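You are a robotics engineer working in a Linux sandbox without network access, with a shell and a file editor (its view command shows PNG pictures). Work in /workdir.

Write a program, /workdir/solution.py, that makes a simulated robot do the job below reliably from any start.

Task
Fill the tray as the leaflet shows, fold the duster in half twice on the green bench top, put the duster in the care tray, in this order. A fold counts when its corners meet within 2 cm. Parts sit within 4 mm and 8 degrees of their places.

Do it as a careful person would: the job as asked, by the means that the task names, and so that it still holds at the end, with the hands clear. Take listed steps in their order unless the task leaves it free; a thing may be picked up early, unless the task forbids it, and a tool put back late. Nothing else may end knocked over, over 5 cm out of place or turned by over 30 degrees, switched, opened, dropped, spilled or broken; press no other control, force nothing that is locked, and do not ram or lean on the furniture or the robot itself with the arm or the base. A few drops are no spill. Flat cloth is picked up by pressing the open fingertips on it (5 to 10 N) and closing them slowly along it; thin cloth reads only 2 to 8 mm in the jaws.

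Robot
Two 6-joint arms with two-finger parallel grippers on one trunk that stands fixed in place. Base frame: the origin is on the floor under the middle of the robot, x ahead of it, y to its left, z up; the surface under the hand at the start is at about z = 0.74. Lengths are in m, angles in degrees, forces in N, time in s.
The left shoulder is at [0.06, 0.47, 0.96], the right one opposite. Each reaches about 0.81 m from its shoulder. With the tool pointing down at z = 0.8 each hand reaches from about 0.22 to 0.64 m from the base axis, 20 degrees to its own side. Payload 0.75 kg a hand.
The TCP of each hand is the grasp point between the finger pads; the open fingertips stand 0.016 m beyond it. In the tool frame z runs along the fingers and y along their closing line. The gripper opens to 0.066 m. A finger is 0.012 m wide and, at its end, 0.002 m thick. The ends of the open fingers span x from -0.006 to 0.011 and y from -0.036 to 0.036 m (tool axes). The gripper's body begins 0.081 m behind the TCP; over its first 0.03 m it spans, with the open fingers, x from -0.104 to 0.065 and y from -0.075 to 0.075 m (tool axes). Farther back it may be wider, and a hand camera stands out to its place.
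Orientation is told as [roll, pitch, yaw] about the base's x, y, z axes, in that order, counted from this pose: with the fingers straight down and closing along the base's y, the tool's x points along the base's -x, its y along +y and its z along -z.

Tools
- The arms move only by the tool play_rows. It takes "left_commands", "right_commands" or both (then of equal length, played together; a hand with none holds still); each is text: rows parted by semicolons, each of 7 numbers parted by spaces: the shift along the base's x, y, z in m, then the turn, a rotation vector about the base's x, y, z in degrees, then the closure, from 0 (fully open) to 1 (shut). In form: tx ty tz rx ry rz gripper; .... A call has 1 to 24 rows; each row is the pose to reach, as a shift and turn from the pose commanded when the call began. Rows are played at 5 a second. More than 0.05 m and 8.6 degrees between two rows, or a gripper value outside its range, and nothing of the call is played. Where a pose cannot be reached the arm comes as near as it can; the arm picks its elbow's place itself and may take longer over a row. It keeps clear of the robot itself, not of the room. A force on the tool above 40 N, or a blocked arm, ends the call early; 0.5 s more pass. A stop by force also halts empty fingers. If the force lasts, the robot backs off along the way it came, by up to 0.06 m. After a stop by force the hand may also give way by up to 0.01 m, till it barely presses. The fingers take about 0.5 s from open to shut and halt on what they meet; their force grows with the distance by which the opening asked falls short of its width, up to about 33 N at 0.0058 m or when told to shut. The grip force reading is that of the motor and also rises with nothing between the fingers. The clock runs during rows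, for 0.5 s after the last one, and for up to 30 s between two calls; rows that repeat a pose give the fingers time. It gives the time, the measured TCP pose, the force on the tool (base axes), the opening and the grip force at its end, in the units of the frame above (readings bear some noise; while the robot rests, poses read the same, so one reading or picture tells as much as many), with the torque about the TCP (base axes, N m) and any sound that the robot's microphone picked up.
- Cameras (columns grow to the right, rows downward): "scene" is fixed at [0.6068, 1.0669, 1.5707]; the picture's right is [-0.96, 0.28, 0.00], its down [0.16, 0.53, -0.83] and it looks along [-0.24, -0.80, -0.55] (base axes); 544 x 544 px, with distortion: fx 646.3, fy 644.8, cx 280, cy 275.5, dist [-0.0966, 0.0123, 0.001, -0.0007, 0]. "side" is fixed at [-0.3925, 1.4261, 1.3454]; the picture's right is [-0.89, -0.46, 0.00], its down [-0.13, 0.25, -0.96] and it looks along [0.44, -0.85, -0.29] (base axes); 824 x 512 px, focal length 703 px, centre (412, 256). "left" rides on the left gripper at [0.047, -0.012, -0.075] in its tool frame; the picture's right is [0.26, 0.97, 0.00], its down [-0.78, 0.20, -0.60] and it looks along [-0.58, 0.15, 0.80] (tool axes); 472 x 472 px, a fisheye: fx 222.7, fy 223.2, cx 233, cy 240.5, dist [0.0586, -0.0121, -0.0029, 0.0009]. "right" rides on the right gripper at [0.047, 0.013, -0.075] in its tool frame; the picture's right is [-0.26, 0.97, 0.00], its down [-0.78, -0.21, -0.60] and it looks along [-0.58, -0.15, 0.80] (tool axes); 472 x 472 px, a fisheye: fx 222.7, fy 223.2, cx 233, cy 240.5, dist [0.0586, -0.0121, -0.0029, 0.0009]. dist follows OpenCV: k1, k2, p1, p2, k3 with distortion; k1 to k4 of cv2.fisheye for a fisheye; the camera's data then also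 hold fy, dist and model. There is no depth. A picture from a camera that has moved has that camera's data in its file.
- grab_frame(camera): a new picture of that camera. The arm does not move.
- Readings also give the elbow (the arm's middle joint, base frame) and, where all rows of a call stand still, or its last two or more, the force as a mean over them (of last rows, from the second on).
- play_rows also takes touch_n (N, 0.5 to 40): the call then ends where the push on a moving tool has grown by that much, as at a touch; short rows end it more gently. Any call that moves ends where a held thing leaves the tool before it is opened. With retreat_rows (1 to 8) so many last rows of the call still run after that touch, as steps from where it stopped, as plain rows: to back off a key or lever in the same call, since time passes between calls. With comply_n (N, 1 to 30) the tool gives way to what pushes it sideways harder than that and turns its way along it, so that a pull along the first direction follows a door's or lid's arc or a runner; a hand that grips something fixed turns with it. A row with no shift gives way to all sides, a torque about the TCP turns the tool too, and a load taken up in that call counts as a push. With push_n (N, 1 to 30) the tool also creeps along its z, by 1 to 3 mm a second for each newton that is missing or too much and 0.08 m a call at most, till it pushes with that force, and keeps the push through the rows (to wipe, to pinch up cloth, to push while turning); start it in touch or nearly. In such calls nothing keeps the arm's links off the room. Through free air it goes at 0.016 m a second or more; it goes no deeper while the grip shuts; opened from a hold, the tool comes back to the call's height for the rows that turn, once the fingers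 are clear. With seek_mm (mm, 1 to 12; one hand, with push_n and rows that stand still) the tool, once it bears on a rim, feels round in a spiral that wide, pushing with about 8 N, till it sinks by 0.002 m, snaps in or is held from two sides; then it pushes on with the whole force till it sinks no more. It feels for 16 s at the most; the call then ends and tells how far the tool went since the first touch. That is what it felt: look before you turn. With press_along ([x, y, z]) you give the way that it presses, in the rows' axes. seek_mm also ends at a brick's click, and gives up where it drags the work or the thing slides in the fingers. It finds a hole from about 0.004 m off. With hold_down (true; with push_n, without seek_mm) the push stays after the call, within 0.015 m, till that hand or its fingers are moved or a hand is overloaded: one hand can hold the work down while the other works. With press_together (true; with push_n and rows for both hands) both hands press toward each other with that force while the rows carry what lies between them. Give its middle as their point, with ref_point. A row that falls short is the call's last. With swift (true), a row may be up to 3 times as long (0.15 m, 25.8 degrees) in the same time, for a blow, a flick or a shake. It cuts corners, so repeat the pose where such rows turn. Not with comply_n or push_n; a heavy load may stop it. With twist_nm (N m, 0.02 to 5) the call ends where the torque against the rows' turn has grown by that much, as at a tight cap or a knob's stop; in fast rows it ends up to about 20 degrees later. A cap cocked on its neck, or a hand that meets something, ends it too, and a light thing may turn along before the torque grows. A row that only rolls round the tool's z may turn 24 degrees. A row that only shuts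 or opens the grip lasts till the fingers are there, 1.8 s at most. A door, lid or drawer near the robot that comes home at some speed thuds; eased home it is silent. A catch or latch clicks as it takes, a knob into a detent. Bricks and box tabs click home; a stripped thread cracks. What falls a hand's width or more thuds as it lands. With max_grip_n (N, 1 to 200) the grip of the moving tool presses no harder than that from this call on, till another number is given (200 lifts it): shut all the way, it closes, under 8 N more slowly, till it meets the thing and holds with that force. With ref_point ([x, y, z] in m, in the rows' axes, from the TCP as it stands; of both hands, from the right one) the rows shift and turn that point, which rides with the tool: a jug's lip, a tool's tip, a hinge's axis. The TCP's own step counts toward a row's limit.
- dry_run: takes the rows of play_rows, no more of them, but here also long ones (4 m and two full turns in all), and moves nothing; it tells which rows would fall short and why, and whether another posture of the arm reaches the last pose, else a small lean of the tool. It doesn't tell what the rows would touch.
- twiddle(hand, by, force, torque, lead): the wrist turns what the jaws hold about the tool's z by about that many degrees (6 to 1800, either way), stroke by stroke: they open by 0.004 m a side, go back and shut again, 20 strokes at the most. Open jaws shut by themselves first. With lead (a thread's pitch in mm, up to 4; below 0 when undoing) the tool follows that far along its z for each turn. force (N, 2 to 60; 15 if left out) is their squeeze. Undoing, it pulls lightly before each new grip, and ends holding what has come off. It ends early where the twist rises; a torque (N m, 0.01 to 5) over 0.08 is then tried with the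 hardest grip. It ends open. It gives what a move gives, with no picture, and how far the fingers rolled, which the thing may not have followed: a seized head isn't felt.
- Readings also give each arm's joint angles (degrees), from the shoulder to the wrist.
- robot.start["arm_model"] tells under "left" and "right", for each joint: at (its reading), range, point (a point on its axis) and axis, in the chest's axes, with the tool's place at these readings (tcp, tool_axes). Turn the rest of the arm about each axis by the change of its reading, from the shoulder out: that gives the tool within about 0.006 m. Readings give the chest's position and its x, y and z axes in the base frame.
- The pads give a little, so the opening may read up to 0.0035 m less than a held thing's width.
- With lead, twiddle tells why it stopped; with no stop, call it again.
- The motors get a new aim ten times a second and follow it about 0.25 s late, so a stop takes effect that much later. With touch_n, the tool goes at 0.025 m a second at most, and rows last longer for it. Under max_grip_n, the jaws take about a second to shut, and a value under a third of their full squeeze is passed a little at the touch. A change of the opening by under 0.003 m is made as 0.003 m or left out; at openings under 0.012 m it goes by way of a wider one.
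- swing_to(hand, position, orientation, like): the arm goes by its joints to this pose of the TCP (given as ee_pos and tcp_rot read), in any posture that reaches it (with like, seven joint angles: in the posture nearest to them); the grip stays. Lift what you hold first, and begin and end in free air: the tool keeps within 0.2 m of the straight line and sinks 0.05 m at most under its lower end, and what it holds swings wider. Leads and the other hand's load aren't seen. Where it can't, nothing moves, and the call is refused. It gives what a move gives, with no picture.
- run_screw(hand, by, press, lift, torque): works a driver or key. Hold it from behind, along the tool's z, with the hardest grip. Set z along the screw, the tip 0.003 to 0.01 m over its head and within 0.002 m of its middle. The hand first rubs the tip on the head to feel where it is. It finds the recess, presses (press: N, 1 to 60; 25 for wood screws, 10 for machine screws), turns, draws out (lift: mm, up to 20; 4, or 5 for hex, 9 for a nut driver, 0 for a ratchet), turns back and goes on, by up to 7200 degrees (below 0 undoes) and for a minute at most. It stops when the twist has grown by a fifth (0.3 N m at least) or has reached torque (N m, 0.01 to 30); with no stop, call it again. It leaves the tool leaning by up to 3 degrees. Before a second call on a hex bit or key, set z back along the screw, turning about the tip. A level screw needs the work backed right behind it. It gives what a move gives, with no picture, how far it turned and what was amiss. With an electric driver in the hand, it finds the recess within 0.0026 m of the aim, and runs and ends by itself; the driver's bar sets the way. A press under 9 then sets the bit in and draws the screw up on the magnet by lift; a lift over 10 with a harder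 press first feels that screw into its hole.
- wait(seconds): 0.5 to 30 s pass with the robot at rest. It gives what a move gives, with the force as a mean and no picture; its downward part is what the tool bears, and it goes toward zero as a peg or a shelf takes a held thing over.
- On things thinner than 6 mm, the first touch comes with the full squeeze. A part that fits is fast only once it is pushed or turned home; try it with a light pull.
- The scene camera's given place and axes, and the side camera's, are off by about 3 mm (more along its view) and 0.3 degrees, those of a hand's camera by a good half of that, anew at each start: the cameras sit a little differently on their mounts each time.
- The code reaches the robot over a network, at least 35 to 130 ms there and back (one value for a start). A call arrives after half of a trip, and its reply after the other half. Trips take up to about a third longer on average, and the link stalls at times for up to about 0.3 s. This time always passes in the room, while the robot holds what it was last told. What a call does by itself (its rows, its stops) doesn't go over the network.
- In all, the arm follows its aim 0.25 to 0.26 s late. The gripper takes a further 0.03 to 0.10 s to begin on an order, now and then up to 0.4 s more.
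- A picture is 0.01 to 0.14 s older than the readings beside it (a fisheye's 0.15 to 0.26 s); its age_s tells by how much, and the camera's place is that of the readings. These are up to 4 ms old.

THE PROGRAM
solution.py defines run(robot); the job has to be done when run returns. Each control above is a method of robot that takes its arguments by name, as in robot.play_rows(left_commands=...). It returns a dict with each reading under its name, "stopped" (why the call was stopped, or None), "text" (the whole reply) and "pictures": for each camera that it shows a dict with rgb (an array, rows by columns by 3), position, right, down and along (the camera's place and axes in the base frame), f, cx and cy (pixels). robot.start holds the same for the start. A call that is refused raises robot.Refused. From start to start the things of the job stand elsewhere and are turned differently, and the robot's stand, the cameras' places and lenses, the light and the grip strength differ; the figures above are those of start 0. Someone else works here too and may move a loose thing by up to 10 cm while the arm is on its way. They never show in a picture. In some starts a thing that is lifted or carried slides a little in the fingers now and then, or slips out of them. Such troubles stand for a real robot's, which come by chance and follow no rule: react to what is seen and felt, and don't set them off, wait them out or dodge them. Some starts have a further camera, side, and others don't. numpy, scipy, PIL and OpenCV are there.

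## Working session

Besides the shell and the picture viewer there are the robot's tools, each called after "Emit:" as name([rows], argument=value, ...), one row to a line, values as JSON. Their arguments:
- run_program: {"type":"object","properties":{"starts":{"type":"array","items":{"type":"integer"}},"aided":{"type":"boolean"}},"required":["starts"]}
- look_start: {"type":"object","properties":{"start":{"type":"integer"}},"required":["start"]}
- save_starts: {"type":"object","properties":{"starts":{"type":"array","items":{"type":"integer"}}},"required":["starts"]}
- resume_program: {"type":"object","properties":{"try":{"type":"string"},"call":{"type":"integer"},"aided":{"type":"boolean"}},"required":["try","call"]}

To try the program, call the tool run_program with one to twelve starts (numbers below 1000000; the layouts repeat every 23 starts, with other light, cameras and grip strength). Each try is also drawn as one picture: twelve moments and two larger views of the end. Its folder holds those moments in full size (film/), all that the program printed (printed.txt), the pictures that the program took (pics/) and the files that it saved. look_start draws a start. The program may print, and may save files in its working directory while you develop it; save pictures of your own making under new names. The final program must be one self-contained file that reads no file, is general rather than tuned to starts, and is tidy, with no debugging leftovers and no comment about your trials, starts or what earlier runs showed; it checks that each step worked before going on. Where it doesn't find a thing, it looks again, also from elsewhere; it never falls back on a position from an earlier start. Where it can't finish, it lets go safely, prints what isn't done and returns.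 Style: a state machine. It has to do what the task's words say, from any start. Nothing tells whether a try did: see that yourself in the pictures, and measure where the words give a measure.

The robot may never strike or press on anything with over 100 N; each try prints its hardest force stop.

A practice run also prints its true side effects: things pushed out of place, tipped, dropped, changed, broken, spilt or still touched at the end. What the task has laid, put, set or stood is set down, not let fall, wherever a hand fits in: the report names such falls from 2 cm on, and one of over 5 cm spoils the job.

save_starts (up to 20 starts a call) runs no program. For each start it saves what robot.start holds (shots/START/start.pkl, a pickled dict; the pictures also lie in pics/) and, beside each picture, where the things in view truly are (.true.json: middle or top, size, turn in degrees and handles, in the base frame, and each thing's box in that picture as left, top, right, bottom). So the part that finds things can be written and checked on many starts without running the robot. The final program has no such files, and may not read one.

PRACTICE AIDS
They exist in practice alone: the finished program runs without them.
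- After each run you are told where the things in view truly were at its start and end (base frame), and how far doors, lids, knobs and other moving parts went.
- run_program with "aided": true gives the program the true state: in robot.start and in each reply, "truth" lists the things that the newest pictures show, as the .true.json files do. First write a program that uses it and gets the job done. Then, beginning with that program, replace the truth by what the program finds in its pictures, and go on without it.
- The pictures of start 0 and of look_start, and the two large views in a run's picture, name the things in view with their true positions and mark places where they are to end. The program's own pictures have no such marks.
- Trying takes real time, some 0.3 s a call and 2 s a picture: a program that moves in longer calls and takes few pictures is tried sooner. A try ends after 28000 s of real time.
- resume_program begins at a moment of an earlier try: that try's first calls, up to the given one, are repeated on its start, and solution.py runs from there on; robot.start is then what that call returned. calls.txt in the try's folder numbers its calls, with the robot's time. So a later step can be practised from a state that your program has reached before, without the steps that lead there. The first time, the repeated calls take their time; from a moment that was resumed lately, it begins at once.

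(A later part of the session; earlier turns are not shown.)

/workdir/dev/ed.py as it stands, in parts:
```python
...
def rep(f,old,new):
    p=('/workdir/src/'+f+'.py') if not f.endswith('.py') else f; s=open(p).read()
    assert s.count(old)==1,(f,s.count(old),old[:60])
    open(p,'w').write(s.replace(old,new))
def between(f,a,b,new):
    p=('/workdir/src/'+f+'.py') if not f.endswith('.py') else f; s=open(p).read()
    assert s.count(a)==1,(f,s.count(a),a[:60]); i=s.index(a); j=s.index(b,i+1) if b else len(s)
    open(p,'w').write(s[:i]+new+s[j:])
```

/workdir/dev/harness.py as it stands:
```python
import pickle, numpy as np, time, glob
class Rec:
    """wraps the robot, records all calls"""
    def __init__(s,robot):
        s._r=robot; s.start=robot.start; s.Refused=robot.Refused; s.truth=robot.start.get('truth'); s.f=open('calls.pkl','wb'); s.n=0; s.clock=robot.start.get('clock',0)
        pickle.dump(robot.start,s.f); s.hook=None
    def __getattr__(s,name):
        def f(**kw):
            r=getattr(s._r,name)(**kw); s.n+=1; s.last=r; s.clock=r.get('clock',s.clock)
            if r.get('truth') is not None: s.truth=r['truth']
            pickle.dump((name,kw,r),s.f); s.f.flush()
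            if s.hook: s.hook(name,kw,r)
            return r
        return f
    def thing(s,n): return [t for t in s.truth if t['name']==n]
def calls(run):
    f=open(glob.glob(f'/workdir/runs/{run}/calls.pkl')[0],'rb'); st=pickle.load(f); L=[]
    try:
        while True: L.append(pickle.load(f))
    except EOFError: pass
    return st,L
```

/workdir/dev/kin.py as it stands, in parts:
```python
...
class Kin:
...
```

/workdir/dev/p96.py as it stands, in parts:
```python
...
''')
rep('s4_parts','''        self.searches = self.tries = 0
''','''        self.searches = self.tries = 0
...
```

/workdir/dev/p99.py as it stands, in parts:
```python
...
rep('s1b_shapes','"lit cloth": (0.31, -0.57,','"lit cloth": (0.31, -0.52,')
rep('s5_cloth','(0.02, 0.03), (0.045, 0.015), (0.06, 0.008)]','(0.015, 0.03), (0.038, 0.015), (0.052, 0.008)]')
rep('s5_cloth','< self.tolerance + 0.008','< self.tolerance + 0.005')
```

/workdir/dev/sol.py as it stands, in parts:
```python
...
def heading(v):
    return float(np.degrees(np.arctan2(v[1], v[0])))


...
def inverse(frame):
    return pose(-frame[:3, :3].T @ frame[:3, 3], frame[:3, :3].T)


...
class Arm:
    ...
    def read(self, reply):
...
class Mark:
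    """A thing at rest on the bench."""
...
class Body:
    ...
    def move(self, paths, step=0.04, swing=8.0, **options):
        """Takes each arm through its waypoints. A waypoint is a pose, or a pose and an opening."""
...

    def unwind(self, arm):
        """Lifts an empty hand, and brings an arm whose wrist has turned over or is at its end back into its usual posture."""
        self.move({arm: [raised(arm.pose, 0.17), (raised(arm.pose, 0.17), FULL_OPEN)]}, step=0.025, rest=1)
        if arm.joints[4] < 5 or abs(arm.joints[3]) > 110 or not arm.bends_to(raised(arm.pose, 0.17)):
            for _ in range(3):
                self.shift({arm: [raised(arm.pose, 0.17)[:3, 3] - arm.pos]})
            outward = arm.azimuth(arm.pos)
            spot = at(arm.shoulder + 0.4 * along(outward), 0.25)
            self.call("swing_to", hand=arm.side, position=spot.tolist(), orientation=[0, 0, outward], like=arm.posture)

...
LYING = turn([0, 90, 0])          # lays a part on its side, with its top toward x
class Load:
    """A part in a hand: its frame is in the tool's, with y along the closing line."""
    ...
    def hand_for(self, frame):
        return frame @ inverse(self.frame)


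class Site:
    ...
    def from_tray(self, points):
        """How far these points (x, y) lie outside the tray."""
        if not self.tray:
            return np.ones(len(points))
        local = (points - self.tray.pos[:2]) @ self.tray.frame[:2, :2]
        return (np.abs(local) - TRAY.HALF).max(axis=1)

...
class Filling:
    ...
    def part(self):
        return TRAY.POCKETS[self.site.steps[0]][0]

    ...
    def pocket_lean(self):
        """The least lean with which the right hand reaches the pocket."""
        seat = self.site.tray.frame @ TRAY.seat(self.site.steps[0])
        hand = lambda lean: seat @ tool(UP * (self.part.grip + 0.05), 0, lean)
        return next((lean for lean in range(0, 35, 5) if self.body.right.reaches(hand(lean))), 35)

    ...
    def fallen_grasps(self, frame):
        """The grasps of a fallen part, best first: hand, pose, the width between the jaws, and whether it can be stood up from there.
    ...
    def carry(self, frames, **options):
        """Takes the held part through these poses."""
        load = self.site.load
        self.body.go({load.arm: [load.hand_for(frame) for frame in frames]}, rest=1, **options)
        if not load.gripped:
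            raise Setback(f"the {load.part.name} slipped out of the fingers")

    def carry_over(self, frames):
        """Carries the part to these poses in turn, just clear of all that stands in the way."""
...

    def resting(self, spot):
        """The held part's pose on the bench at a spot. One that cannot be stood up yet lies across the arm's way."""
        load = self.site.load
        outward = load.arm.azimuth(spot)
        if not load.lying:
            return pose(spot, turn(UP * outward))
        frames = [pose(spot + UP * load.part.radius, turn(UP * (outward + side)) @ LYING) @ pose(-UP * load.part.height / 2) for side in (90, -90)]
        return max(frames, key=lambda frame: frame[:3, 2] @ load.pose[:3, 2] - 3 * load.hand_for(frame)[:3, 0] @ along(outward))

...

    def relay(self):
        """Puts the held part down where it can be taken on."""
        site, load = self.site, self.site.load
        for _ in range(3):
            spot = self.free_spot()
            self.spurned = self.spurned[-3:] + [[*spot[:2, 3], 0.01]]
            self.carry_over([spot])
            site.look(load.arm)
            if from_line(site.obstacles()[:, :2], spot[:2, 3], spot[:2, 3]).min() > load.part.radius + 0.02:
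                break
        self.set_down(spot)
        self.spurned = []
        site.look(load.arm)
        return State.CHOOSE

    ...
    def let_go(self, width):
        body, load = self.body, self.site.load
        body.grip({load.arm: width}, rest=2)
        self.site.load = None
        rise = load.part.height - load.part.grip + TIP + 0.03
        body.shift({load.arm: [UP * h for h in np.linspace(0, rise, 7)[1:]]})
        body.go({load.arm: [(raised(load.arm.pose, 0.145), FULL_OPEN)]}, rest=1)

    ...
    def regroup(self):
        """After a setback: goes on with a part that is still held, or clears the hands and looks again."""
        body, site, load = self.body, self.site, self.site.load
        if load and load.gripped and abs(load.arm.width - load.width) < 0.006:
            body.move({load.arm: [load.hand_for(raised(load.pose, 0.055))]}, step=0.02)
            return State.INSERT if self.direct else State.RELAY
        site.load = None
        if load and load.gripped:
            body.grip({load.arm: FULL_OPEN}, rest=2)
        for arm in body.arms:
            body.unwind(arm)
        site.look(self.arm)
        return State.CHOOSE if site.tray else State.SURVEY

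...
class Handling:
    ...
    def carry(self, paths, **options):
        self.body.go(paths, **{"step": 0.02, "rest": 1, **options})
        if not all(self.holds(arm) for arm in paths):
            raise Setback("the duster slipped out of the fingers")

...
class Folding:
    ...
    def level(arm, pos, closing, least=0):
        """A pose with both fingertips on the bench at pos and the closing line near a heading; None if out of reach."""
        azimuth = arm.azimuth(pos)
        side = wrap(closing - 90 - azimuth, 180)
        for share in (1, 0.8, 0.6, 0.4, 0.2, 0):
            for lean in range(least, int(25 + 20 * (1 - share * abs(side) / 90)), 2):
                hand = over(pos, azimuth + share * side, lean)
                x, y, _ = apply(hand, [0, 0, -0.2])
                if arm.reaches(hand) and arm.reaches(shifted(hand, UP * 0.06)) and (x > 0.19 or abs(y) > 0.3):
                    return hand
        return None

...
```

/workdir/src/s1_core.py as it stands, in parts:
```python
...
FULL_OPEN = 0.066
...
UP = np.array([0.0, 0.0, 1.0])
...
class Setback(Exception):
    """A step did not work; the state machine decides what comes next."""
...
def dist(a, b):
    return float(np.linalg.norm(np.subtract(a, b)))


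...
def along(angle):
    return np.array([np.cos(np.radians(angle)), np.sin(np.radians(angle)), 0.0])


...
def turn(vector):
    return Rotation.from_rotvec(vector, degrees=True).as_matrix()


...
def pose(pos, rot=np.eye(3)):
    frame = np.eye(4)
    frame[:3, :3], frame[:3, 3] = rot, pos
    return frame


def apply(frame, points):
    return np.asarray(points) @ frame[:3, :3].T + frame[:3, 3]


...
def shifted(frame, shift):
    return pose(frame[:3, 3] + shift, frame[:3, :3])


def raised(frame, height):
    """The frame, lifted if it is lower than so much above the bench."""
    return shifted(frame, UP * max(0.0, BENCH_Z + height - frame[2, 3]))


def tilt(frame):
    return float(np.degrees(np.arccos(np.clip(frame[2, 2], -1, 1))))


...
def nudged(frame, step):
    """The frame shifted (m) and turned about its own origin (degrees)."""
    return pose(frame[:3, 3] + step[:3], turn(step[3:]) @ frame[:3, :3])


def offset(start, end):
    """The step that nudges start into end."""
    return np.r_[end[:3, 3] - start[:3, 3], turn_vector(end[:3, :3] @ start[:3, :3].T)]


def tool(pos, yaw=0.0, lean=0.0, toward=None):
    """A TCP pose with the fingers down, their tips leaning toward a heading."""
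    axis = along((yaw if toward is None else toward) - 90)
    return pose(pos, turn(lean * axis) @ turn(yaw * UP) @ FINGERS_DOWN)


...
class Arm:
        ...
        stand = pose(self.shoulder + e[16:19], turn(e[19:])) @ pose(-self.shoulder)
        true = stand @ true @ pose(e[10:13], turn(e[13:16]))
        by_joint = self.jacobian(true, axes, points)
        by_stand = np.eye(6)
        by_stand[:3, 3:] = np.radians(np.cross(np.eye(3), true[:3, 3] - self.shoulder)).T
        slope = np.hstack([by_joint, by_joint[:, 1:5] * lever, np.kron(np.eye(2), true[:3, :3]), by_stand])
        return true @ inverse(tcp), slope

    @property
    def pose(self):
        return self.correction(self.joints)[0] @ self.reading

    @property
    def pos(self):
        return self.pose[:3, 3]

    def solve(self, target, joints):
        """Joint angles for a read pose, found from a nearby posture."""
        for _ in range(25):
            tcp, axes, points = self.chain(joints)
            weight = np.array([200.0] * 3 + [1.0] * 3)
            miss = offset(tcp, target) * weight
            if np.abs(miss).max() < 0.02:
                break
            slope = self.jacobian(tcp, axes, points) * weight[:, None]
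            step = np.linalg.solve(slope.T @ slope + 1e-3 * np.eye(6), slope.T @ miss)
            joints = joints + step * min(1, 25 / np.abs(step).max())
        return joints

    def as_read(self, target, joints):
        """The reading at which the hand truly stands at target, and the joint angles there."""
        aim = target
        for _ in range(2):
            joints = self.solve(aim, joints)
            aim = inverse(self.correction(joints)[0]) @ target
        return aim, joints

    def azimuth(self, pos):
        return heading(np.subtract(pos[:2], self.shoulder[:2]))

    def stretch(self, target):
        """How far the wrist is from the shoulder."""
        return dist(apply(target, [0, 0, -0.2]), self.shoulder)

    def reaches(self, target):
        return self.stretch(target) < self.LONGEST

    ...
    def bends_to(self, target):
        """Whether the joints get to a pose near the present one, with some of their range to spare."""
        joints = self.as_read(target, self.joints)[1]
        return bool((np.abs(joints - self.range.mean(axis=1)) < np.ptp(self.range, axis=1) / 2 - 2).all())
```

```bash
cd /workdir/dev; cat > t84.py <<'E'
from harness import *
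import sys
for s in sys.argv[1:]:
    st,L=calls('097_start'+s); print('==',s); n=0
    for i,(name,k,r) in enumerate(L):
        why=[v for q,v in r.items() if 'out of reach' in q]
        if why:
            h='left' if 'left_commands' in k else 'right'; n+=1
            if n>4 and n<11: continue
            p=[x[2] for x in L[:i] if 'left_ee_pos' in x[2]][-1]
            print(i+1,h,'from',p[h+'_ee_pos'],p[h+'_tcp_rot'],p[h+'_joint angles'],'\n   to',r[h+'_ee_pos'],r[h+'_tcp_rot'],r[h+'_joint angles'],'\n   last row',k[h+'_commands'].split(';')[-1],len(k[h+'_commands'].split(';')),why[0][:330])
E
python3 t84.py 136 139 140 141
```

```text
== 136
224 left from [0.345, 0.1231, 0.7941] [-0.4, 34.5, 39.3] [36.4, 39.1, 0.0, 91.9, 37.8, 63.9, 54.2] 
   to [0.3125, 0.0565, 0.8158] [-21.9, -30.0, -23.3] [57.4, 24.2, 0.0, 116.8, 46.8, 3.8, -17.7] 
   last row -0.04567 -0.09267 0.02919 -18.89925 -99.79044 -73.81291 1.00000 18 row 13 (row 13: the arm can't take that pose from this posture; short by 0.004 m and 5.0 degrees)
226 left from [0.3129, 0.0567, 0.8352] [-22.6, -30.2, -22.4] [57.4, 21.2, 0.0, 116.9, 30.0, 5.6, -0.2] 
   to [0.311, 0.0564, 0.8375] [-21.3, -33.6, -24.4] [58.4, 20.7, 0.0, 118.5, 23.5, 1.9, 4.2] 
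   last row 0.05563 -0.06657 -0.01152 -5.23597 -30.14163 -16.38413 1.00000 9 row 1 (row 1: the arm can't take that pose from this posture; short by 0.003 m and 4.0 degrees)
228 left from [0.3115, 0.0565, 0.8384] [-21.3, -33.8, -24.4] [58.4, 20.6, 0.0, 118.5, 21.1, 1.9, 6.6] 
   to [0.3113, 0.057, 0.8389] [-21.2, -34.1, -24.5] [58.5, 20.4, 0.0, 118.8, 20.5, 1.5, 7.1] 
   last row -0.02278 -0.10612 -0.01470 -6.67923 -26.13121 -23.94823 1.00000 9 row 1 (row 1: the arm can't take that pose from this posture; short by 0.004 m and 6.0 degrees)
230 left from [0.3112, 0.0572, 0.8388] [-21.2, -34.1, -24.5] [58.5, 20.4, 0.0, 118.8, 20.4, 1.5, 7.1] 
   to [0.311, 0.0579, 0.8398] [-21.2, -34.4, -24.6] [58.5, 20.2, 0.0, 119.1, 20.0, 1.0, 7.3] 
   last row 0.03707 -0.11703 -0.01490 -5.52008 -25.95440 -19.19196 1.00000 10 row 1 (row 1: the arm can't take that pose from this posture; short by 0.004 m and 6.0 degrees)
244 left from [0.3141, 0.0618, 0.8405] [-20.1, -35.3, -25.8] [58.1, 19.9, 0.0, 119.7, 6.1, 0.5, 19.7] 
   to [0.3142, 0.0618, 0.8406] [-20.1, -35.4, -25.9] [58.1, 19.8, 0.0, 119.7, 6.0, 0.5, 19.7] 
   last row -0.03456 -0.02131 -0.01731 -5.93237 -24.51699 -20.13833 1.00000 8 row 1 (row 1: the arm can't take that pose from this posture; short by 0.004 m and 5.0 degrees)
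251 left from [0.3995, -0.0288, 0.8873] [-2.5, -56.1, -52.1] [56.0, 30.7, 0.0, 98.3, 8.8, -5.2, -6.6] 
   to [0.3722, 0.1932, 0.9484] [-8.5, -32.7, -23.5] [42.5, -2.6, 0.0, 122.2, -4.3, 27.0, 19.6] 
   last row -0.06149 0.49559 0.09196 24.84870 49.71299 49.85858 0.00000 16 row 8 (row 8: joint 4 at its end (1 is at the shoulder); short by 0.04 m and 6.0 degrees)
== 139
179 right from [0.4488, -0.0651, 0.7957] [-3.7, 37.5, -48.2] [34.0, 62.0, 0.0, 46.3, 36.7, 83.6, 72.7] 
   to [0.3853, -0.1067, 0.818] [16.0, -34.6, 21.9] [48.0, 24.1, 0.0, 116.9, 21.8, 1.4, -0.7] 
   last row -0.08068 -0.05330 0.01770 4.55269 -99.54110 70.86190 1.00000 18 row 15 (row 15: the arm can't take that pose from this posture; short by 0.007 m and 9.0 degrees)
181 right from [0.3857, -0.1068, 0.8317] [16.5, -35.0, 21.9] [47.7, 22.1, 0.0, 117.0, 19.3, 2.8, 1.5] 
   to [0.3857, -0.1081, 0.8314] [16.0, -35.2, 22.3] [47.8, 22.0, 0.0, 117.3, 14.1, 2.5, 6.5] 
   last row -0.02664 0.09951 -0.01917 3.71140 -19.93812 20.34161 1.00000 8 row 1 (row 1: the arm can't take that pose from this posture; short by 0.004 m and 6.0 degrees)
183 right from [0.3857, -0.1082, 0.8316] [16.0, -35.3, 22.4] [47.8, 22.0, 0.0, 117.3, 13.8, 2.5, 6.7] 
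   to [0.3856, -0.1084, 0.8316] [16.1, -35.9, 22.2] [47.9, 22.0, 0.0, 117.8, 12.9, 1.4, 7.6] 
   last row 0.06075 -0.05130 -0.01800 0.69571 -19.93189 1.99445 1.00000 7 row 1 (row 1: the arm can't take that pose from this posture; short by 0.004 m and 6.0 degrees)
185 right from [0.3856, -0.1086, 0.8316] [16.0, -36.0, 22.3] [47.9, 21.9, 0.0, 117.8, 12.5, 1.4, 7.9] 
   to [0.3851, -0.1079, 0.8318] [16.0, -36.0, 22.4] [48.0, 21.9, 0.0, 117.8, 11.7, 1.4, 8.7] 
   last row -0.05743 -0.05979 -0.01792 1.68653 -19.57166 11.75009 1.00000 7 row 1 (row 1: the arm can't take that pose from this posture; short by 0.004 m and 6.0 degrees)
== 140
123 right from [0.44, -0.1313, 0.8787] [5.2, -50.3, 35.3] [41.6, 18.4, 0.0, 118.8, -2.4, -7.7, 6.3] 
   to [0.4382, -0.1298, 0.8798] [4.8, -46.7, 35.8] [41.8, 18.0, 0.0, 116.6, -15.6, -1.5, 19.7] 
   last row -0.01095 0.00517 -0.02701 -34.37632 39.32387 3.21773 0.00000 10 row 2 (row 2: the arm can't take that pose from this posture; short by 0.001 m and 4.0 degrees)
125 right from [0.4386, -0.1299, 0.8803] [4.8, -46.7, 35.8] [41.8, 17.9, 0.0, 116.6, -15.6, -1.5, 19.7] 
   to [0.4382, -0.1294, 0.8872] [4.6, -46.8, 35.8] [42.0, 17.0, 0.0, 116.3, -16.4, -0.2, 20.6] 
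   last row -0.00276 0.00347 0.02642 0.72554 0.47039 0.93502 0.00000 4 row 1 (row 1: the arm can't take that pose from this posture; short by 0.006 m and 0.0 degrees)
284 right from [0.4326, -0.1597, 0.7985] [1.5, 34.7, 125.6] [52.6, 46.4, 0.0, 76.2, -34.1, 73.7, -58.1] 
   to [0.3892, -0.1116, 0.7996] [-10.0, -34.2, 65.7] [47.2, 26.9, 0.0, 115.7, 17.2, 2.1, -32.5] 
   last row -0.05678 0.06199 -0.00109 93.77535 -5.55477 -63.52278 1.00000 17 row 14 (row 14: the arm can't take that pose from this posture; short by 0.006 m and 9.0 degrees)
286 right from [0.3894, -0.1118, 0.8158] [-10.0, -34.5, 65.8] [47.0, 24.4, 0.0, 115.9, 12.0, 4.1, -27.3] 
   to [0.3887, -0.1117, 0.8167] [-9.9, -35.1, 65.6] [47.1, 24.2, 0.0, 116.3, 15.8, 3.4, -30.9] 
   last row -0.03277 0.10500 -0.01861 20.98038 -0.61391 -4.18557 1.00000 9 row 1 (row 1: the arm can't take that pose from this posture; short by 0.004 m and 6.0 degrees)
300 right from [0.3909, -0.1068, 0.8222] [-9.3, -38.1, 65.5] [46.6, 24.0, 0.0, 116.9, 86.3, 2.5, -101.1] 
   to [0.3912, -0.1076, 0.8223] [-8.6, -38.9, 65.0] [46.2, 23.9, 0.0, 117.3, 103.9, 3.5, -118.6] 
   last row -0.08065 0.13588 -0.01676 20.01162 0.00219 2.06254 1.00000 10 row 1 (row 1: the arm can't take that pose from this posture; short by 0.004 m and 6.0 degrees)
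302 right from [0.3912, -0.1077, 0.8224] [-8.1, -39.1, 64.3] [46.2, 23.9, 0.0, 117.4, 104.7, 3.5, -118.7] 
   to [0.335, -0.0669, 0.8212] [3.8, -56.8, 52.9] [54.8, 27.1, 0.0, 127.0, 175.6, 31.0, -175.3] 
   last row -0.08080 0.05593 -0.01668 18.57152 -1.49058 -1.75772 1.00000 8 row 7 (row 7: joint 4, 6 at its end (1 is at the shoulder); short by 0.027 m and 0.0 degrees)
304 right from [0.3345, -0.0667, 0.8211] [3.6, -56.8, 53.4] [54.8, 27.1, 0.0, 127.0, 175.3, 31.0, -175.3] 
   to [0.3384, -0.0796, 0.8141] [4.5, -55.1, 50.9] [53.6, 27.1, 0.0, 128.1, 175.5, 30.4, -174.6] 
   last row 0.02542 -0.05677 -0.01528 -0.53373 0.80205 -9.50448 1.00000 5 row 2 (row 2: joint 4, 6 at its end (1 is at the shoulder); short by 0.006 m and 1.0 degrees)
305 right from [0.3384, -0.0796, 0.8141] [4.5, -55.1, 50.9] [53.6, 27.1, 0.0, 128.1, 175.5, 30.4, -174.6] 
   to [0.3444, -0.0898, 0.8128] [4.0, -55.6, 50.4] [52.1, 27.1, 0.0, 129.2, 175.0, 32.0, -174.9] 
   last row 0.02152 -0.04387 -0.00828 0.38967 -0.71299 -7.74986 1.00000 3 row 1 (row 1: joint 4, 6 at its end (1 is at the shoulder); short by 0.017 m and 4.0 degrees)
306 right from [0.3444, -0.0898, 0.8128] [4.0, -55.6, 50.4] [52.1, 27.1, 0.0, 129.2, 175.0, 32.0, -174.9] 
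   to [0.3589, -0.0686, 0.8169] [3.6, -56.8, 51.0] [52.3, 29.0, 0.0, 124.1, 175.0, 30.0, -175.0] 
   last row 0.03551 0.07749 -0.00732 0.41697 0.22431 -0.94553 1.00000 5 row 3 (row 3: joint 4, 6 at its end (1 is at the shoulder); short by 0.029 m and 1.0 degrees)
307 right from [0.3589, -0.0686, 0.8169] [3.6, -56.8, 51.0] [52.3, 29.0, 0.0, 124.1, 175.0, 30.0, -175.0] 
   to [0.352, -0.1409, 0.9005] [9.5, -45.4, 37.1] [47.5, 5.2, 0.0, 130.5, 132.0, 2.7, -124.8] 
   last row -0.02561 -0.39805 0.16305 -24.84397 52.10182 -49.95758 0.00000 15 row 5 (row 5: the arm can't take that pose from this posture; short by 0.033 m and 6.0 degrees)
== 141
47 left from [0.2786, 0.4739, 0.7686] [0.5, -15.6, -15.3] [-5.6, 6.4, 0.0, 159.2, 94.3, 5.0, -114.5] 
   to [0.2753, 0.4742, 0.7689] [0.1, -14.8, -14.4] [-5.6, 5.9, 0.0, 159.3, 81.0, 5.0, -100.4] 
   last row -0.00155 0.00307 0.03459 0.84569 0.42185 0.27997 1.00000 4 row 1 (row 1: the arm can't take that pose from this posture; short by 0.008 m and 0.0 degrees)
328 right from [0.4393, -0.1036, 0.8001] [-0.7, 38.2, -45.3] [30.9, 53.5, 0.0, 62.9, 37.7, 78.1, 63.0] 
   to [0.367, -0.0918, 0.8148] [15.1, -34.1, 27.3] [50.3, 24.6, 0.0, 116.5, 37.8, 2.7, -19.0] 
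   last row -0.09486 0.01585 0.01041 6.37923 -100.73118 75.42000 1.00000 18 row 14 (row 14: the arm can't take that pose from this posture; short by 0.003 m and 3.0 degrees)
330 right from [0.366, -0.093, 0.8307] [15.9, -34.0, 25.8] [50.3, 22.0, 0.0, 116.8, 21.2, 4.3, -1.1] 
   to [0.3672, -0.0937, 0.8311] [14.4, -35.0, 27.3] [50.6, 21.9, 0.0, 117.1, 8.4, 3.6, 10.4] 
   last row -0.01389 -0.07499 -0.01929 0.53756 -22.93279 8.47691 1.00000 7 row 1 (row 1: the arm can't take that pose from this posture; short by 0.004 m and 6.0 degrees)
332 right from [0.3671, -0.0938, 0.8312] [14.1, -35.1, 27.8] [50.6, 21.9, 0.0, 117.1, 7.9, 3.6, 10.6] 
   to [0.3664, -0.0941, 0.831] [14.0, -35.8, 27.9] [50.8, 21.8, 0.0, 117.6, 3.4, 2.5, 14.9] 
   last row -0.02128 0.08652 -0.02166 3.97625 -20.52285 19.76657 1.00000 8 row 1 (row 1: the arm can't take that pose from this posture; short by 0.004 m and 6.0 degrees)
346 right from [0.3721, -0.0959, 0.8342] [12.1, -38.1, 28.2] [51.2, 21.6, 0.0, 118.1, -73.7, 2.5, 91.6] 
   to [0.3726, -0.0954, 0.8349] [11.8, -38.5, 28.7] [51.2, 21.6, 0.0, 118.1, -80.3, 2.5, 97.7] 
   last row -0.08272 -0.02681 -0.01470 4.69577 -19.99026 18.78020 1.00000 7 row 1 (row 1: the arm can't take that pose from this posture; short by 0.004 m and 6.0 degrees)
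353 right from [0.3469, -0.0864, 0.8823] [-3.3, -54.4, 55.4] [54.2, 14.5, 0.0, 127.7, -172.0, 16.8, 171.6] 
   to [0.3478, -0.1507, 0.9127] [4.0, -47.1, 41.3] [48.6, 1.8, 0.0, 132.6, -137.2, 2.0, 142.1] 
   last row -0.01122 -0.37968 0.09722 -20.48072 50.87695 -48.35267 0.00000 13 row 3 (row 3: the arm can't take that pose from this posture; short by 0.008 m and 1.0 degrees)
354 right from [0.3478, -0.1507, 0.9127] [4.0, -47.1, 41.3] [48.6, 1.8, 0.0, 132.6, -137.2, 2.0, 142.1] 
   to [0.3476, -0.1539, 0.9134] [4.4, -46.9, 40.6] [48.2, 1.3, 0.0, 132.9, -135.0, 1.7, 140.1] 
   last row -0.01212 -0.31538 0.06682 -17.71812 43.05431 -39.59121 0.00000 11 row 1 (row 1: the arm can't take that pose from this posture; short by 0.023 m and 4.0 degrees)
```

```bash
cd /workdir/dev; cat > p100.py <<'E'
from ed import *
rep('s1_core','''        joints = self.as_read(target, self.joints)[1]
        return bool((np.abs(joints - self.range.mean(axis=1)) < np.ptp(self.range, axis=1) / 2 - 2).all())
''','''        return self.within_range(self.as_read(target, self.joints)[1])

    def within_range(self, joints):
        return bool((np.abs(joints - self.range.mean(axis=1)) < np.ptp(self.range, axis=1) / 2 - 2).all())

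    def glides_through(self, targets):
        """Whether the joints follow the way through these poses, and end it with the wrist well bent. A straight wrist gets stuck."""
        joints, start = self.joints, self.pose
        for target in targets:
            for share in np.linspace(0, 1, 7)[1:]:
                last, joints = joints, self.as_read(nudged(start, share * offset(start, target)), joints)[1]
                if joints[4] < min(10, self.joints[4] - 3) or np.abs(joints - last).max() > 45 or not self.within_range(joints):
                    return False
            start = target
        return joints[4] > 12

    @staticmethod
    def spares_trunk(target):
        x, y, _ = apply(target, [0, 0, -0.2])
        return x > 0.19 or abs(y) > 0.3
''')
rep('s5_cloth','''                x, y, _ = apply(hand, [0, 0, -0.2])
                if arm.reaches(hand) and arm.reaches(shifted(hand, UP * 0.06)) and (x > 0.19 or abs(y) > 0.3):''',
'''                if arm.reaches(hand) and arm.reaches(shifted(hand, UP * 0.06)) and arm.spares_trunk(hand):''')
between('s4_parts','    def resting(self, spot):','    def relay(self):','''    def restings(self, spot):
        """The held part's poses on the bench at a spot, best first. One that cannot be stood up yet lies across the arm's way."""
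        load = self.site.load
        outward = load.arm.azimuth(spot)
        if load.lying:
            frames = [pose(spot + UP * load.part.radius, turn(UP * (outward + side)) @ LYING) @ pose(-UP * load.part.height / 2) for side in (90, -90)]
            return [max(frames, key=lambda frame: frame[:3, 2] @ load.pose[:3, 2] - 3 * load.hand_for(frame)[:3, 0] @ along(outward))]
        frames = [pose(spot, turn(UP * (outward + side))) for side in (0, 35, -35, 70, -70)]
        return frames if tilt(load.pose) < 45 else sorted(frames, key=lambda frame: dist(offset(load.pose, frame)[3:], 0))

    def free_spot(self):
        """A pose for the held part on the bare bench, where its hand can leave it and it can be taken on."""
        site, load, right = self.site, self.site.load, self.body.right
        arm, (x, y) = load.arm, site.CELLS.T
        spots, obstacles = site.CELLS[site.bare & (x > 0.275) & (x < 0.5) & (y > -0.35) & (y < 0.2)], site.obstacles(seated=True)
        taken = np.vstack([obstacles[:, :3], np.c_[site.CELLS, 0 * x][~site.bare & (x < 0.6) & (np.abs(y + 0.07) < 0.36)], *self.spurned])
        room = (np.linalg.norm(spots[:, None] - taken[:, :2], axis=2) - taken[:, 2]).min(axis=1) - load.part.radius
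        score = np.minimum(room, 0.06) - 0.05 * np.linalg.norm(spots - load.pose[:2, 3], axis=1)
        lean, awkward = self.pocket_lean(), []
        for spot in map(at, spots[[i for i in np.argsort(-score) if room[i] > 0.01]]):
            onward = tool(spot + UP * (load.part.grip + 0.1), right.azimuth(spot), lean)
            for frame in self.restings(spot) if load.lying or right.stretch(onward) < right.LONGEST - 0.012 else ():
                hand = load.hand_for(frame)
                if arm.reaches(load.hand_for(raised(frame, 0.11))) and arm.stretch(hand) > 0.25 and self.room(hand, load.opening, obstacles) > 0.003:
                    if not load.lying or any(option[3] for option in self.fallen_grasps(frame)[:1]):
                        if arm.spares_trunk(hand) and arm.glides_through([shifted(hand, UP * 0.06), hand]):
                            return frame
                        awkward.append(frame)
        if not awkward:
            raise Setback("there is no free spot on the bench")
        return awkward[0]

''')
rep('s2_body','''    def unwind(self, arm):
        """Lifts an empty hand, and brings an arm whose wrist has turned over or is at its end back into its usual posture."""
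        self.move({arm: [raised(arm.pose, 0.17), (raised(arm.pose, 0.17), FULL_OPEN)]}, step=0.025, rest=1)
        if arm.joints[4] < 5 or abs(arm.joints[3]) > 110 or not arm.bends_to(raised(arm.pose, 0.17)):
''','''    def unwind(self, arm, width=FULL_OPEN):
        """Lifts a hand, and brings an arm whose wrist has turned over or is at its end back into its usual posture."""
        self.move({arm: [raised(arm.pose, 0.17), (raised(arm.pose, 0.17), width)]}, step=0.025, rest=1)
        if arm.twisted or not arm.bends_to(raised(arm.pose, 0.17)):
''')
rep('s1_core','''    def solve(self, target, joints):''','''    @property
    def twisted(self):
        return self.joints[4] < 6 or abs(self.joints[3]) > 110

    def solve(self, target, joints):''')
rep('s4_parts','''            body.move({load.arm: [load.hand_for(raised(load.pose, 0.055))]}, step=0.02)
''','''            body.move({load.arm: [load.hand_for(raised(load.pose, 0.055))]}, step=0.02)
            if load.arm.twisted:
                body.unwind(load.arm, 0)
''')
E
cat ed.py; python3 p100.py; sh build.sh; python3 -c "import sol"; grep -n "resting(" ../src/*.py; grep -n "def raised" -A5 ../src/s1_core.py; cat kin.py | cut -c1-200 | head -60; python3 - <<'E'
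from harness import *
st,L=calls('097_start141'); print(st['arm_model']['left']['range'])
E
```

```text
"""rep(file, old, new): exact, unique replacement in src"""
def rep(f,old,new):
    p=('/workdir/src/'+f+'.py') if not f.endswith('.py') else f; s=open(p).read()
    assert s.count(old)==1,(f,s.count(old),old[:60])
    open(p,'w').write(s.replace(old,new))
def between(f,a,b,new):
    p=('/workdir/src/'+f+'.py') if not f.endswith('.py') else f; s=open(p).read()
    assert s.count(a)==1,(f,s.count(a),a[:60]); i=s.index(a); j=s.index(b,i+1) if b else len(s)
    open(p,'w').write(s[:i]+new+s[j:])
75:def raised(frame, height):
76-    """The frame, lifted if it is lower than so much above the bench."""
77-    return shifted(frame, UP * max(0.0, BENCH_Z + height - frame[2, 3]))
78-
79-
80-def tilt(frame):
"""a kinematic stand-in for the robot that begins at a look of an earlier try"""
import sys,os,pickle,importlib
from cy import *
from harness import calls
class Kin:
    class Refused(Exception): pass
    def __init__(s,run,n):
        s.start,s.L=calls(run); s.arms={h:Arm(h,s.start) for h in('left','right')}; s.n=n; s.cal=pickle.load(open(f'/workdir/runs/{run}/cal.pkl','rb')); s.pics=[]; s.low=9
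        for h,(e,c) in s.cal.items(): s.arms[h].errors,s.arms[h].camera_shift=e,c
        for i,(name,k,r) in enumerate(s.L[:n]):
            if 'left_ee_pos' in r:
                s.st={q:v for q,v in r.items() if 'reach' not in q}
                for a in s.arms.values(): a.read(r)
            if i>=n-2: s.pics.append(Picture(r['pictures'][k['camera']],s.arms[k['camera']])); s.truth=r['truth']
    def play_rows(s,**k):
        for h,a in s.arms.items():
            if h+'_commands' in k:
                rows=np.array([[float(x) for x in r.split()] for r in k[h+'_commands'].split(';')]); assert len(rows)<=24
                d=np.diff(np.vstack([np.zeros(7),rows]),axis=0); m=3 if k.get('swift') else 1
                assert np.linalg.norm(d[:,:3],axis=1).max()<0.05*m and np.linalg.norm(d[:,3:6],axis=1).max()<8.6*m,d
                j=a.joints
                for r in rows:
                    T=nudged(a.reading,r[:6]); j=a.solve(T,j); over_=np.abs(j-a.range.mean(1))-np.ptp(a.range,axis=1)/2
                    if over_.max()>0 or a.stretch(T)>0.595: print('   LIMIT',h,T[:3,3]*1e3,j,round(a.stretch(T),3))
                s.st[h+'_ee_pos']=list(T[:3,3]); s.st[h+'_tcp_rot']=list(Rotation.from_matrix(T[:3,:3]@FINGERS_DOWN).as_euler('xyz',degrees=True)); s.st[h+'_gripper_width']=max(0.002,0.066*(1-r[6]))
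                J=np.array(s.st[h+'_joint angles']); J[Arm.JOINTS]=j; s.st[h+'_joint angles']=list(J); s.st[h+'_ft_force']=[0,0,k.get('push_n',0)]; s.st[h+'_torque']=[0,0,0]; a.read(s.st)
        if clash(*(a.pose for a in s.arms.values())): print('   CLASH')
        s.st['clock']+=0.2*len(rows)+0.5
        return dict(s.st,stopped=None,truth=s.truth)
    def grab_frame(s,camera): return dict(s.st,stopped=None,pictures=s.start['pictures'],truth=s.truth)
def stand_in(run,n):
    os.makedirs('/tmp/kin',exist_ok=True); os.chdir('/tmp/kin'); K=Kin(run,n); job=prepare(K); ev.LOG=sys.stdout; ev.REC.truth=K.truth; f=job.folding
    for a in job.body.arms: a.errors,a.camera_shift=K.cal[a.side]; a.read(K.st)
    job.site.tray=Mark(TRAY,pickle.load(open(f'/workdir/runs/{run}/tray.pkl','rb'))); f.edges=pickle.load(open(f'/workdir/runs/{run}/edge.pkl','rb')); job.site.view_tray=lambda *a,**k:K.pics[1]
    f.outline=Outline(K.pics); f.spot=f.outline.middle; f.folds=2; Folding.look=lambda s:s.outline; Body.picture=lambda s,arm:K.pics[arm.side=='right']
    return job
[[-175.0, 175.0], [-104.0, 70.0], [0.0, 0.0], [2.0, 178.0], [-175.0, 175.0], [-105.0, 126.0], [-175.0, 175.0]]
```

```bash
cd /workdir/dev; cat > t85.py <<'E'
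from kin import *
import time
for run,n,h,step,mid,head in (('097_start136',222,'left',3,(329.4,120.3,748),37),('097_start139',177,'right',1,(450.4,-61.4,757.1),-44),('097_start141',326,'right',4,(431,-89.3,748),-45),('097_start140',112,'right',0,(444.2,-219.4,766.4),90)):
    K=Kin.__new__(Kin); K.start,K.L=calls(run); K.arms={q:Arm(q,K.start) for q in('left','right')}; K.truth=[]
    K.st={q:v for q,v in K.L[n-1][2].items() if 'reach' not in q}
    for a in K.arms.values(): a.read(K.st)
    job=Job(K); cal=pickle.load(open(f'/workdir/runs/{run}/cal.pkl','rb'))
    for a in job.body.arms: a.errors,a.camera_shift=cal[a.side]; a.read(K.st); a.aim_width=0
    s=job.site; s.tray=Mark(TRAY,pickle.load(open(f'/workdir/runs/{run}/tray.pkl','rb'))); s.steps=list(range(step,5)); part=job.filling.part
    s.bare=(s.from_tray(s.CELLS)>0.005)&(s.CELLS[:,0]>0.23)&(np.linalg.norm(s.CELLS-[0.56,0.23],axis=1)>0.12)
    arm=job.body.left if h=='left' else job.body.right
    fr=pose(np.array(mid)/1e3,turn(UP*head)@LYING)@pose(-UP*part.height/2); s.load=Load(arm,part,inverse(arm.pose)@fr,2*part.radius); Load.gripped=True
    job.filling.carry([shifted(s.load.pose,UP*0.05)])
    t=time.time(); spot=job.filling.free_spot(); hand=s.load.hand_for(spot)
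    print(run,'spot',spot[:3,3]*1e3,'yaw',heading(spot[:3,0]),'az',arm.azimuth(spot[:3,3]),'glides',arm.glides_through([shifted(hand,UP*0.06),hand]),'t %.2f'%(time.time()-t),arm.joints)
    job.filling.carry_over([spot]); print('   ',arm.joints); job.filling.carry([spot]); print('   ',arm.joints,apply(arm.pose,[0,0,-0.2])*1e3)
    job.filling.let_go(0.06); print('   ',arm.joints)
    g=tool(spot[:3,3]+UP*0.12,arm.azimuth(spot[:3,3]),0); print('   back',arm.glides_through([raised(g,0.145),g]),'park',arm.glides_through([tool(at((0.33,0.47*np.sign(arm.shoulder[1])),0.24))]))
E
python3 t85.py
```

```text
097_start136 spot [300.  30. 740.] yaw -96.39957717781277 az -61.39957717781276 glides True t 0.17 [36.3719 37.4423 92.4799 37.8101 64.242  54.256 ]
    [  46.3913   32.5336  113.9364  102.3321   37.6977 -137.7805]
    [  46.4017   38.3038  112.8376  107.6628   38.8301 -144.7773] [319.7125 199.5912 896.0652]
    [  46.3896   22.0352  113.6933   88.4777   36.8078 -120.2999]
   back True park True
097_start139 spot [410. -40. 740.] yaw -19.138498407379863 az 50.86150159262014 glides True t 0.10 [33.949  60.1577 46.8817 36.7614 84.0176 72.6455]
    [ 66.9864  51.9268  71.8834 -58.9938  71.1253 118.884 ]
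    [ 66.9546  56.2985  70.7473 -60.1136  69.5774 121.9284] [256.7211  13.2177 898.4676]
    [ 66.9659  44.8338  71.7092 -57.18    74.9978 112.4647]
   back True park True
097_start141 spot [410. -70. 740.] yaw -21.17679484928105 az 48.823205150718955 glides True t 0.11 [30.8354 52.3577 62.9683 37.3952 78.6441 62.9649]
    [ 66.4976  48.2672  80.2142 -59.3175  70.551  119.9902]
    [ 66.4486  52.773   79.156  -60.5668  68.9326 123.2643] [249.7656  -8.4871 896.7704]
    [ 66.5097  40.5767  80.0715 -57.1804  74.6068 112.9598]
   back True park True
097_start140 spot [ 440. -160.  740.] yaw -30.772027703625188 az 39.22797229637481 glides True t 0.13 [ 43.5679  49.5814  66.1404 -22.0974  92.6026 -38.5919]
    [ 57.6316  40.9509  92.6611 -61.4964  66.7453 129.2622]
    [ 57.6274  49.0884  90.7949 -64.2968  64.0909 135.5974] [300.9058 -78.0554 879.9644]
    [ 57.631   33.5629  92.2314 -58.776   70.5367 121.9029]
   back True park True
```

```bash
cd /workdir; cat solution.py | head -30; grep -n "PATIENCE" src/*.py; cat dev/e48.py; cat dev/build.sh; cat dev/use.sh
```

```text
import sys
sys.path.insert(0,'/workdir/dev')
from e48 import run
src/s1_core.py:9:PATIENCE = 4000                   # seconds on the robot's clock
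src/s5_cloth.py:50:        return np.interp(PATIENCE - self.body.clock, [500, 600, 1500, 2500], [0.04, 0.02, 0.019, 0.015])
src/s9_main.py:19:        while state is not State.DONE and setbacks < self.SETBACKS and self.body.clock < PATIENCE:
"""the tray alone; on some starts parts are dropped on purpose"""
from cy import *
from e36 import drops,N
def run(robot):
    t0=time.monotonic(); job=prepare(robot); spies(job)
    spy(Site,'find_fallen',lambda s,r,p,part,*g:r is not None and '%s heading %.0f tilt %.0f'%(apply(r,UP*part.height/2)*1e3,heading(r[:3,2]),tilt(r)))
    spy(Filling,'seize',lambda s,r,g,f,w,c:'%s yaw %.0f lean %.0f width %.1f'%(s.arm.side,heading(g[:3,1])-90,180-tilt(g),s.arm.width*1e3))
    spy(Filling,'free_spot',lambda s,r:'%s tilt %.0f'%(r[:3,3]*1e3,tilt(r)))
    spy(Filling,'choose',lambda s,r:save(job))
    plans={136:[(3,'bench',0.5)],137:[(3,'tray',0.9),(4,'bench',0.3)],138:[(1,'bench',0.5)],139:[(1,'tray',0.8),(4,'tray',0.7)],140:[(0,'tray',0.8),(2,'tray',0.9)],141:[(3,'bench',0.2),(4,'tray',0.95)],142:[(0,'bench',0.5),(1,'bench',0.8),(2,'bench',0.5)]}
    drops(job,plans.get(N,[]))
    job.handlers[State.SPREAD]=lambda:State.DONE
    sol.PATIENCE=760; job.run(); log('END',job.site.filled,'cpu',time.process_time(),'real',time.monotonic()-t0)
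#!/bin/sh
cd /workdir/src; cat $(LC_ALL=C ls s*.py) > /workdir/dev/sol.py
#!/bin/sh
printf "import sys\nsys.path.insert(0,'/workdir/dev')\nfrom $1 import run\n" > /workdir/solution.py
```

```bash
cd /workdir; cat src/s9_main.py; cat src/s1_core.py | head -80
```

```text
# ---------------------------------------------------------------- the state machine

class Job:
    """Each state is a method of its name that does one step, checks it, and gives the next state."""

    SETBACKS = 12                 # the most that may happen without any headway

    def __init__(self, robot):
        self.body = Body(robot)
        self.site = Site(self.body)
        self.filling, self.folding = Filling(self.body, self.site), Folding(self.body, self.site)
        self.handlers = {state: getattr(worker, state.name.lower()) for state in State for worker in (self.filling, self.folding)
                         if hasattr(worker, state.name.lower())}

    def run(self):
        state, setbacks = State.SURVEY, 0
        while state is not State.DONE and setbacks < self.SETBACKS and self.body.clock < PATIENCE:
            try:
                last, state = state, self.handlers[state]()
                setbacks *= last not in (State.CHECK, State.HANG, State.FOLD)
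            except (Setback, ValueError, LookupError, cv2.error) as setback:
                print(f"{state.name.lower()}: {str(setback)[:100]}")
                setbacks += 1
                state = State.REGROUP if hasattr(self.filling, state.name.lower()) else State.RECOVER
        self.finish(state is State.DONE)

    def finish(self, done):
        """Lets go of what is held, takes the hands clear, and tells how far the job got."""
        body, site, folding = self.body, self.site, self.folding
        steps = [] if done else [self.filling.leave] if site.steps else [folding.recover]
        for step in steps + [lambda arm=arm: body.park(arm) for arm in body.arms]:
            try:
                step()
            except Setback as setback:
                print(f"finish: {str(setback)[:100]}")
        undone = [f"the {TRAY.POCKETS[step][0].name} is not in its pocket" for step in site.steps]
        undone += ["the duster is not folded twice"] * (folding.folds < 2) + ["the duster is not in the tray"] * (not site.stowed)
        undone += ["the duster's corners do not meet"] * int(folding.folds == 2 and folding.gape > 0.02)
        print("Done." if done and not undone else "Not done: " + ("; ".join(undone) or "the last checks did not pass") + ".")


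def run(robot):
    Job(robot).run()
import re
from copy import copy
from enum import Enum, auto

import cv2
import numpy as np
from scipy.spatial.transform import Rotation

PATIENCE = 4000                   # seconds on the robot's clock
BENCH_Z = 0.74
FULL_OPEN = 0.066
TIP = 0.016                       # the fingertips stand this far beyond the TCP
UP = np.array([0.0, 0.0, 1.0])
FINGERS_DOWN = np.diag([-1.0, 1.0, -1.0])


class Setback(Exception):
    """A step did not work; the state machine decides what comes next."""


# ---------------------------------------------------------------- geometry

def unit(v):
    v = np.asarray(v, float)
    return v / (np.linalg.norm(v, axis=-1, keepdims=True) + 1e-12)


def dist(a, b):
    return float(np.linalg.norm(np.subtract(a, b)))


def heading(v):
    return float(np.degrees(np.arctan2(v[1], v[0])))


def along(angle):
    return np.array([np.cos(np.radians(angle)), np.sin(np.radians(angle)), 0.0])


def wrap(angle, period=360):
    return (angle + period / 2) % period - period / 2


def at(xy, height=0.0):
    """The point so high above the bench."""
    return np.array([xy[0], xy[1], BENCH_Z + height])


def turn(vector):
    return Rotation.from_rotvec(vector, degrees=True).as_matrix()


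def turn_vector(rot):
    return Rotation.from_matrix(rot).as_rotvec(degrees=True)


def pose(pos, rot=np.eye(3)):
    frame = np.eye(4)
    frame[:3, :3], frame[:3, 3] = rot, pos
    return frame


def apply(frame, points):
    return np.asarray(points) @ frame[:3, :3].T + frame[:3, 3]


def inverse(frame):
    return pose(-frame[:3, :3].T @ frame[:3, 3], frame[:3, :3].T)


def shifted(frame, shift):
    return pose(frame[:3, 3] + shift, frame[:3, :3])


def raised(frame, height):
    """The frame, lifted if it is lower than so much above the bench."""
    return shifted(frame, UP * max(0.0, BENCH_Z + height - frame[2, 3]))


def tilt(frame):
```

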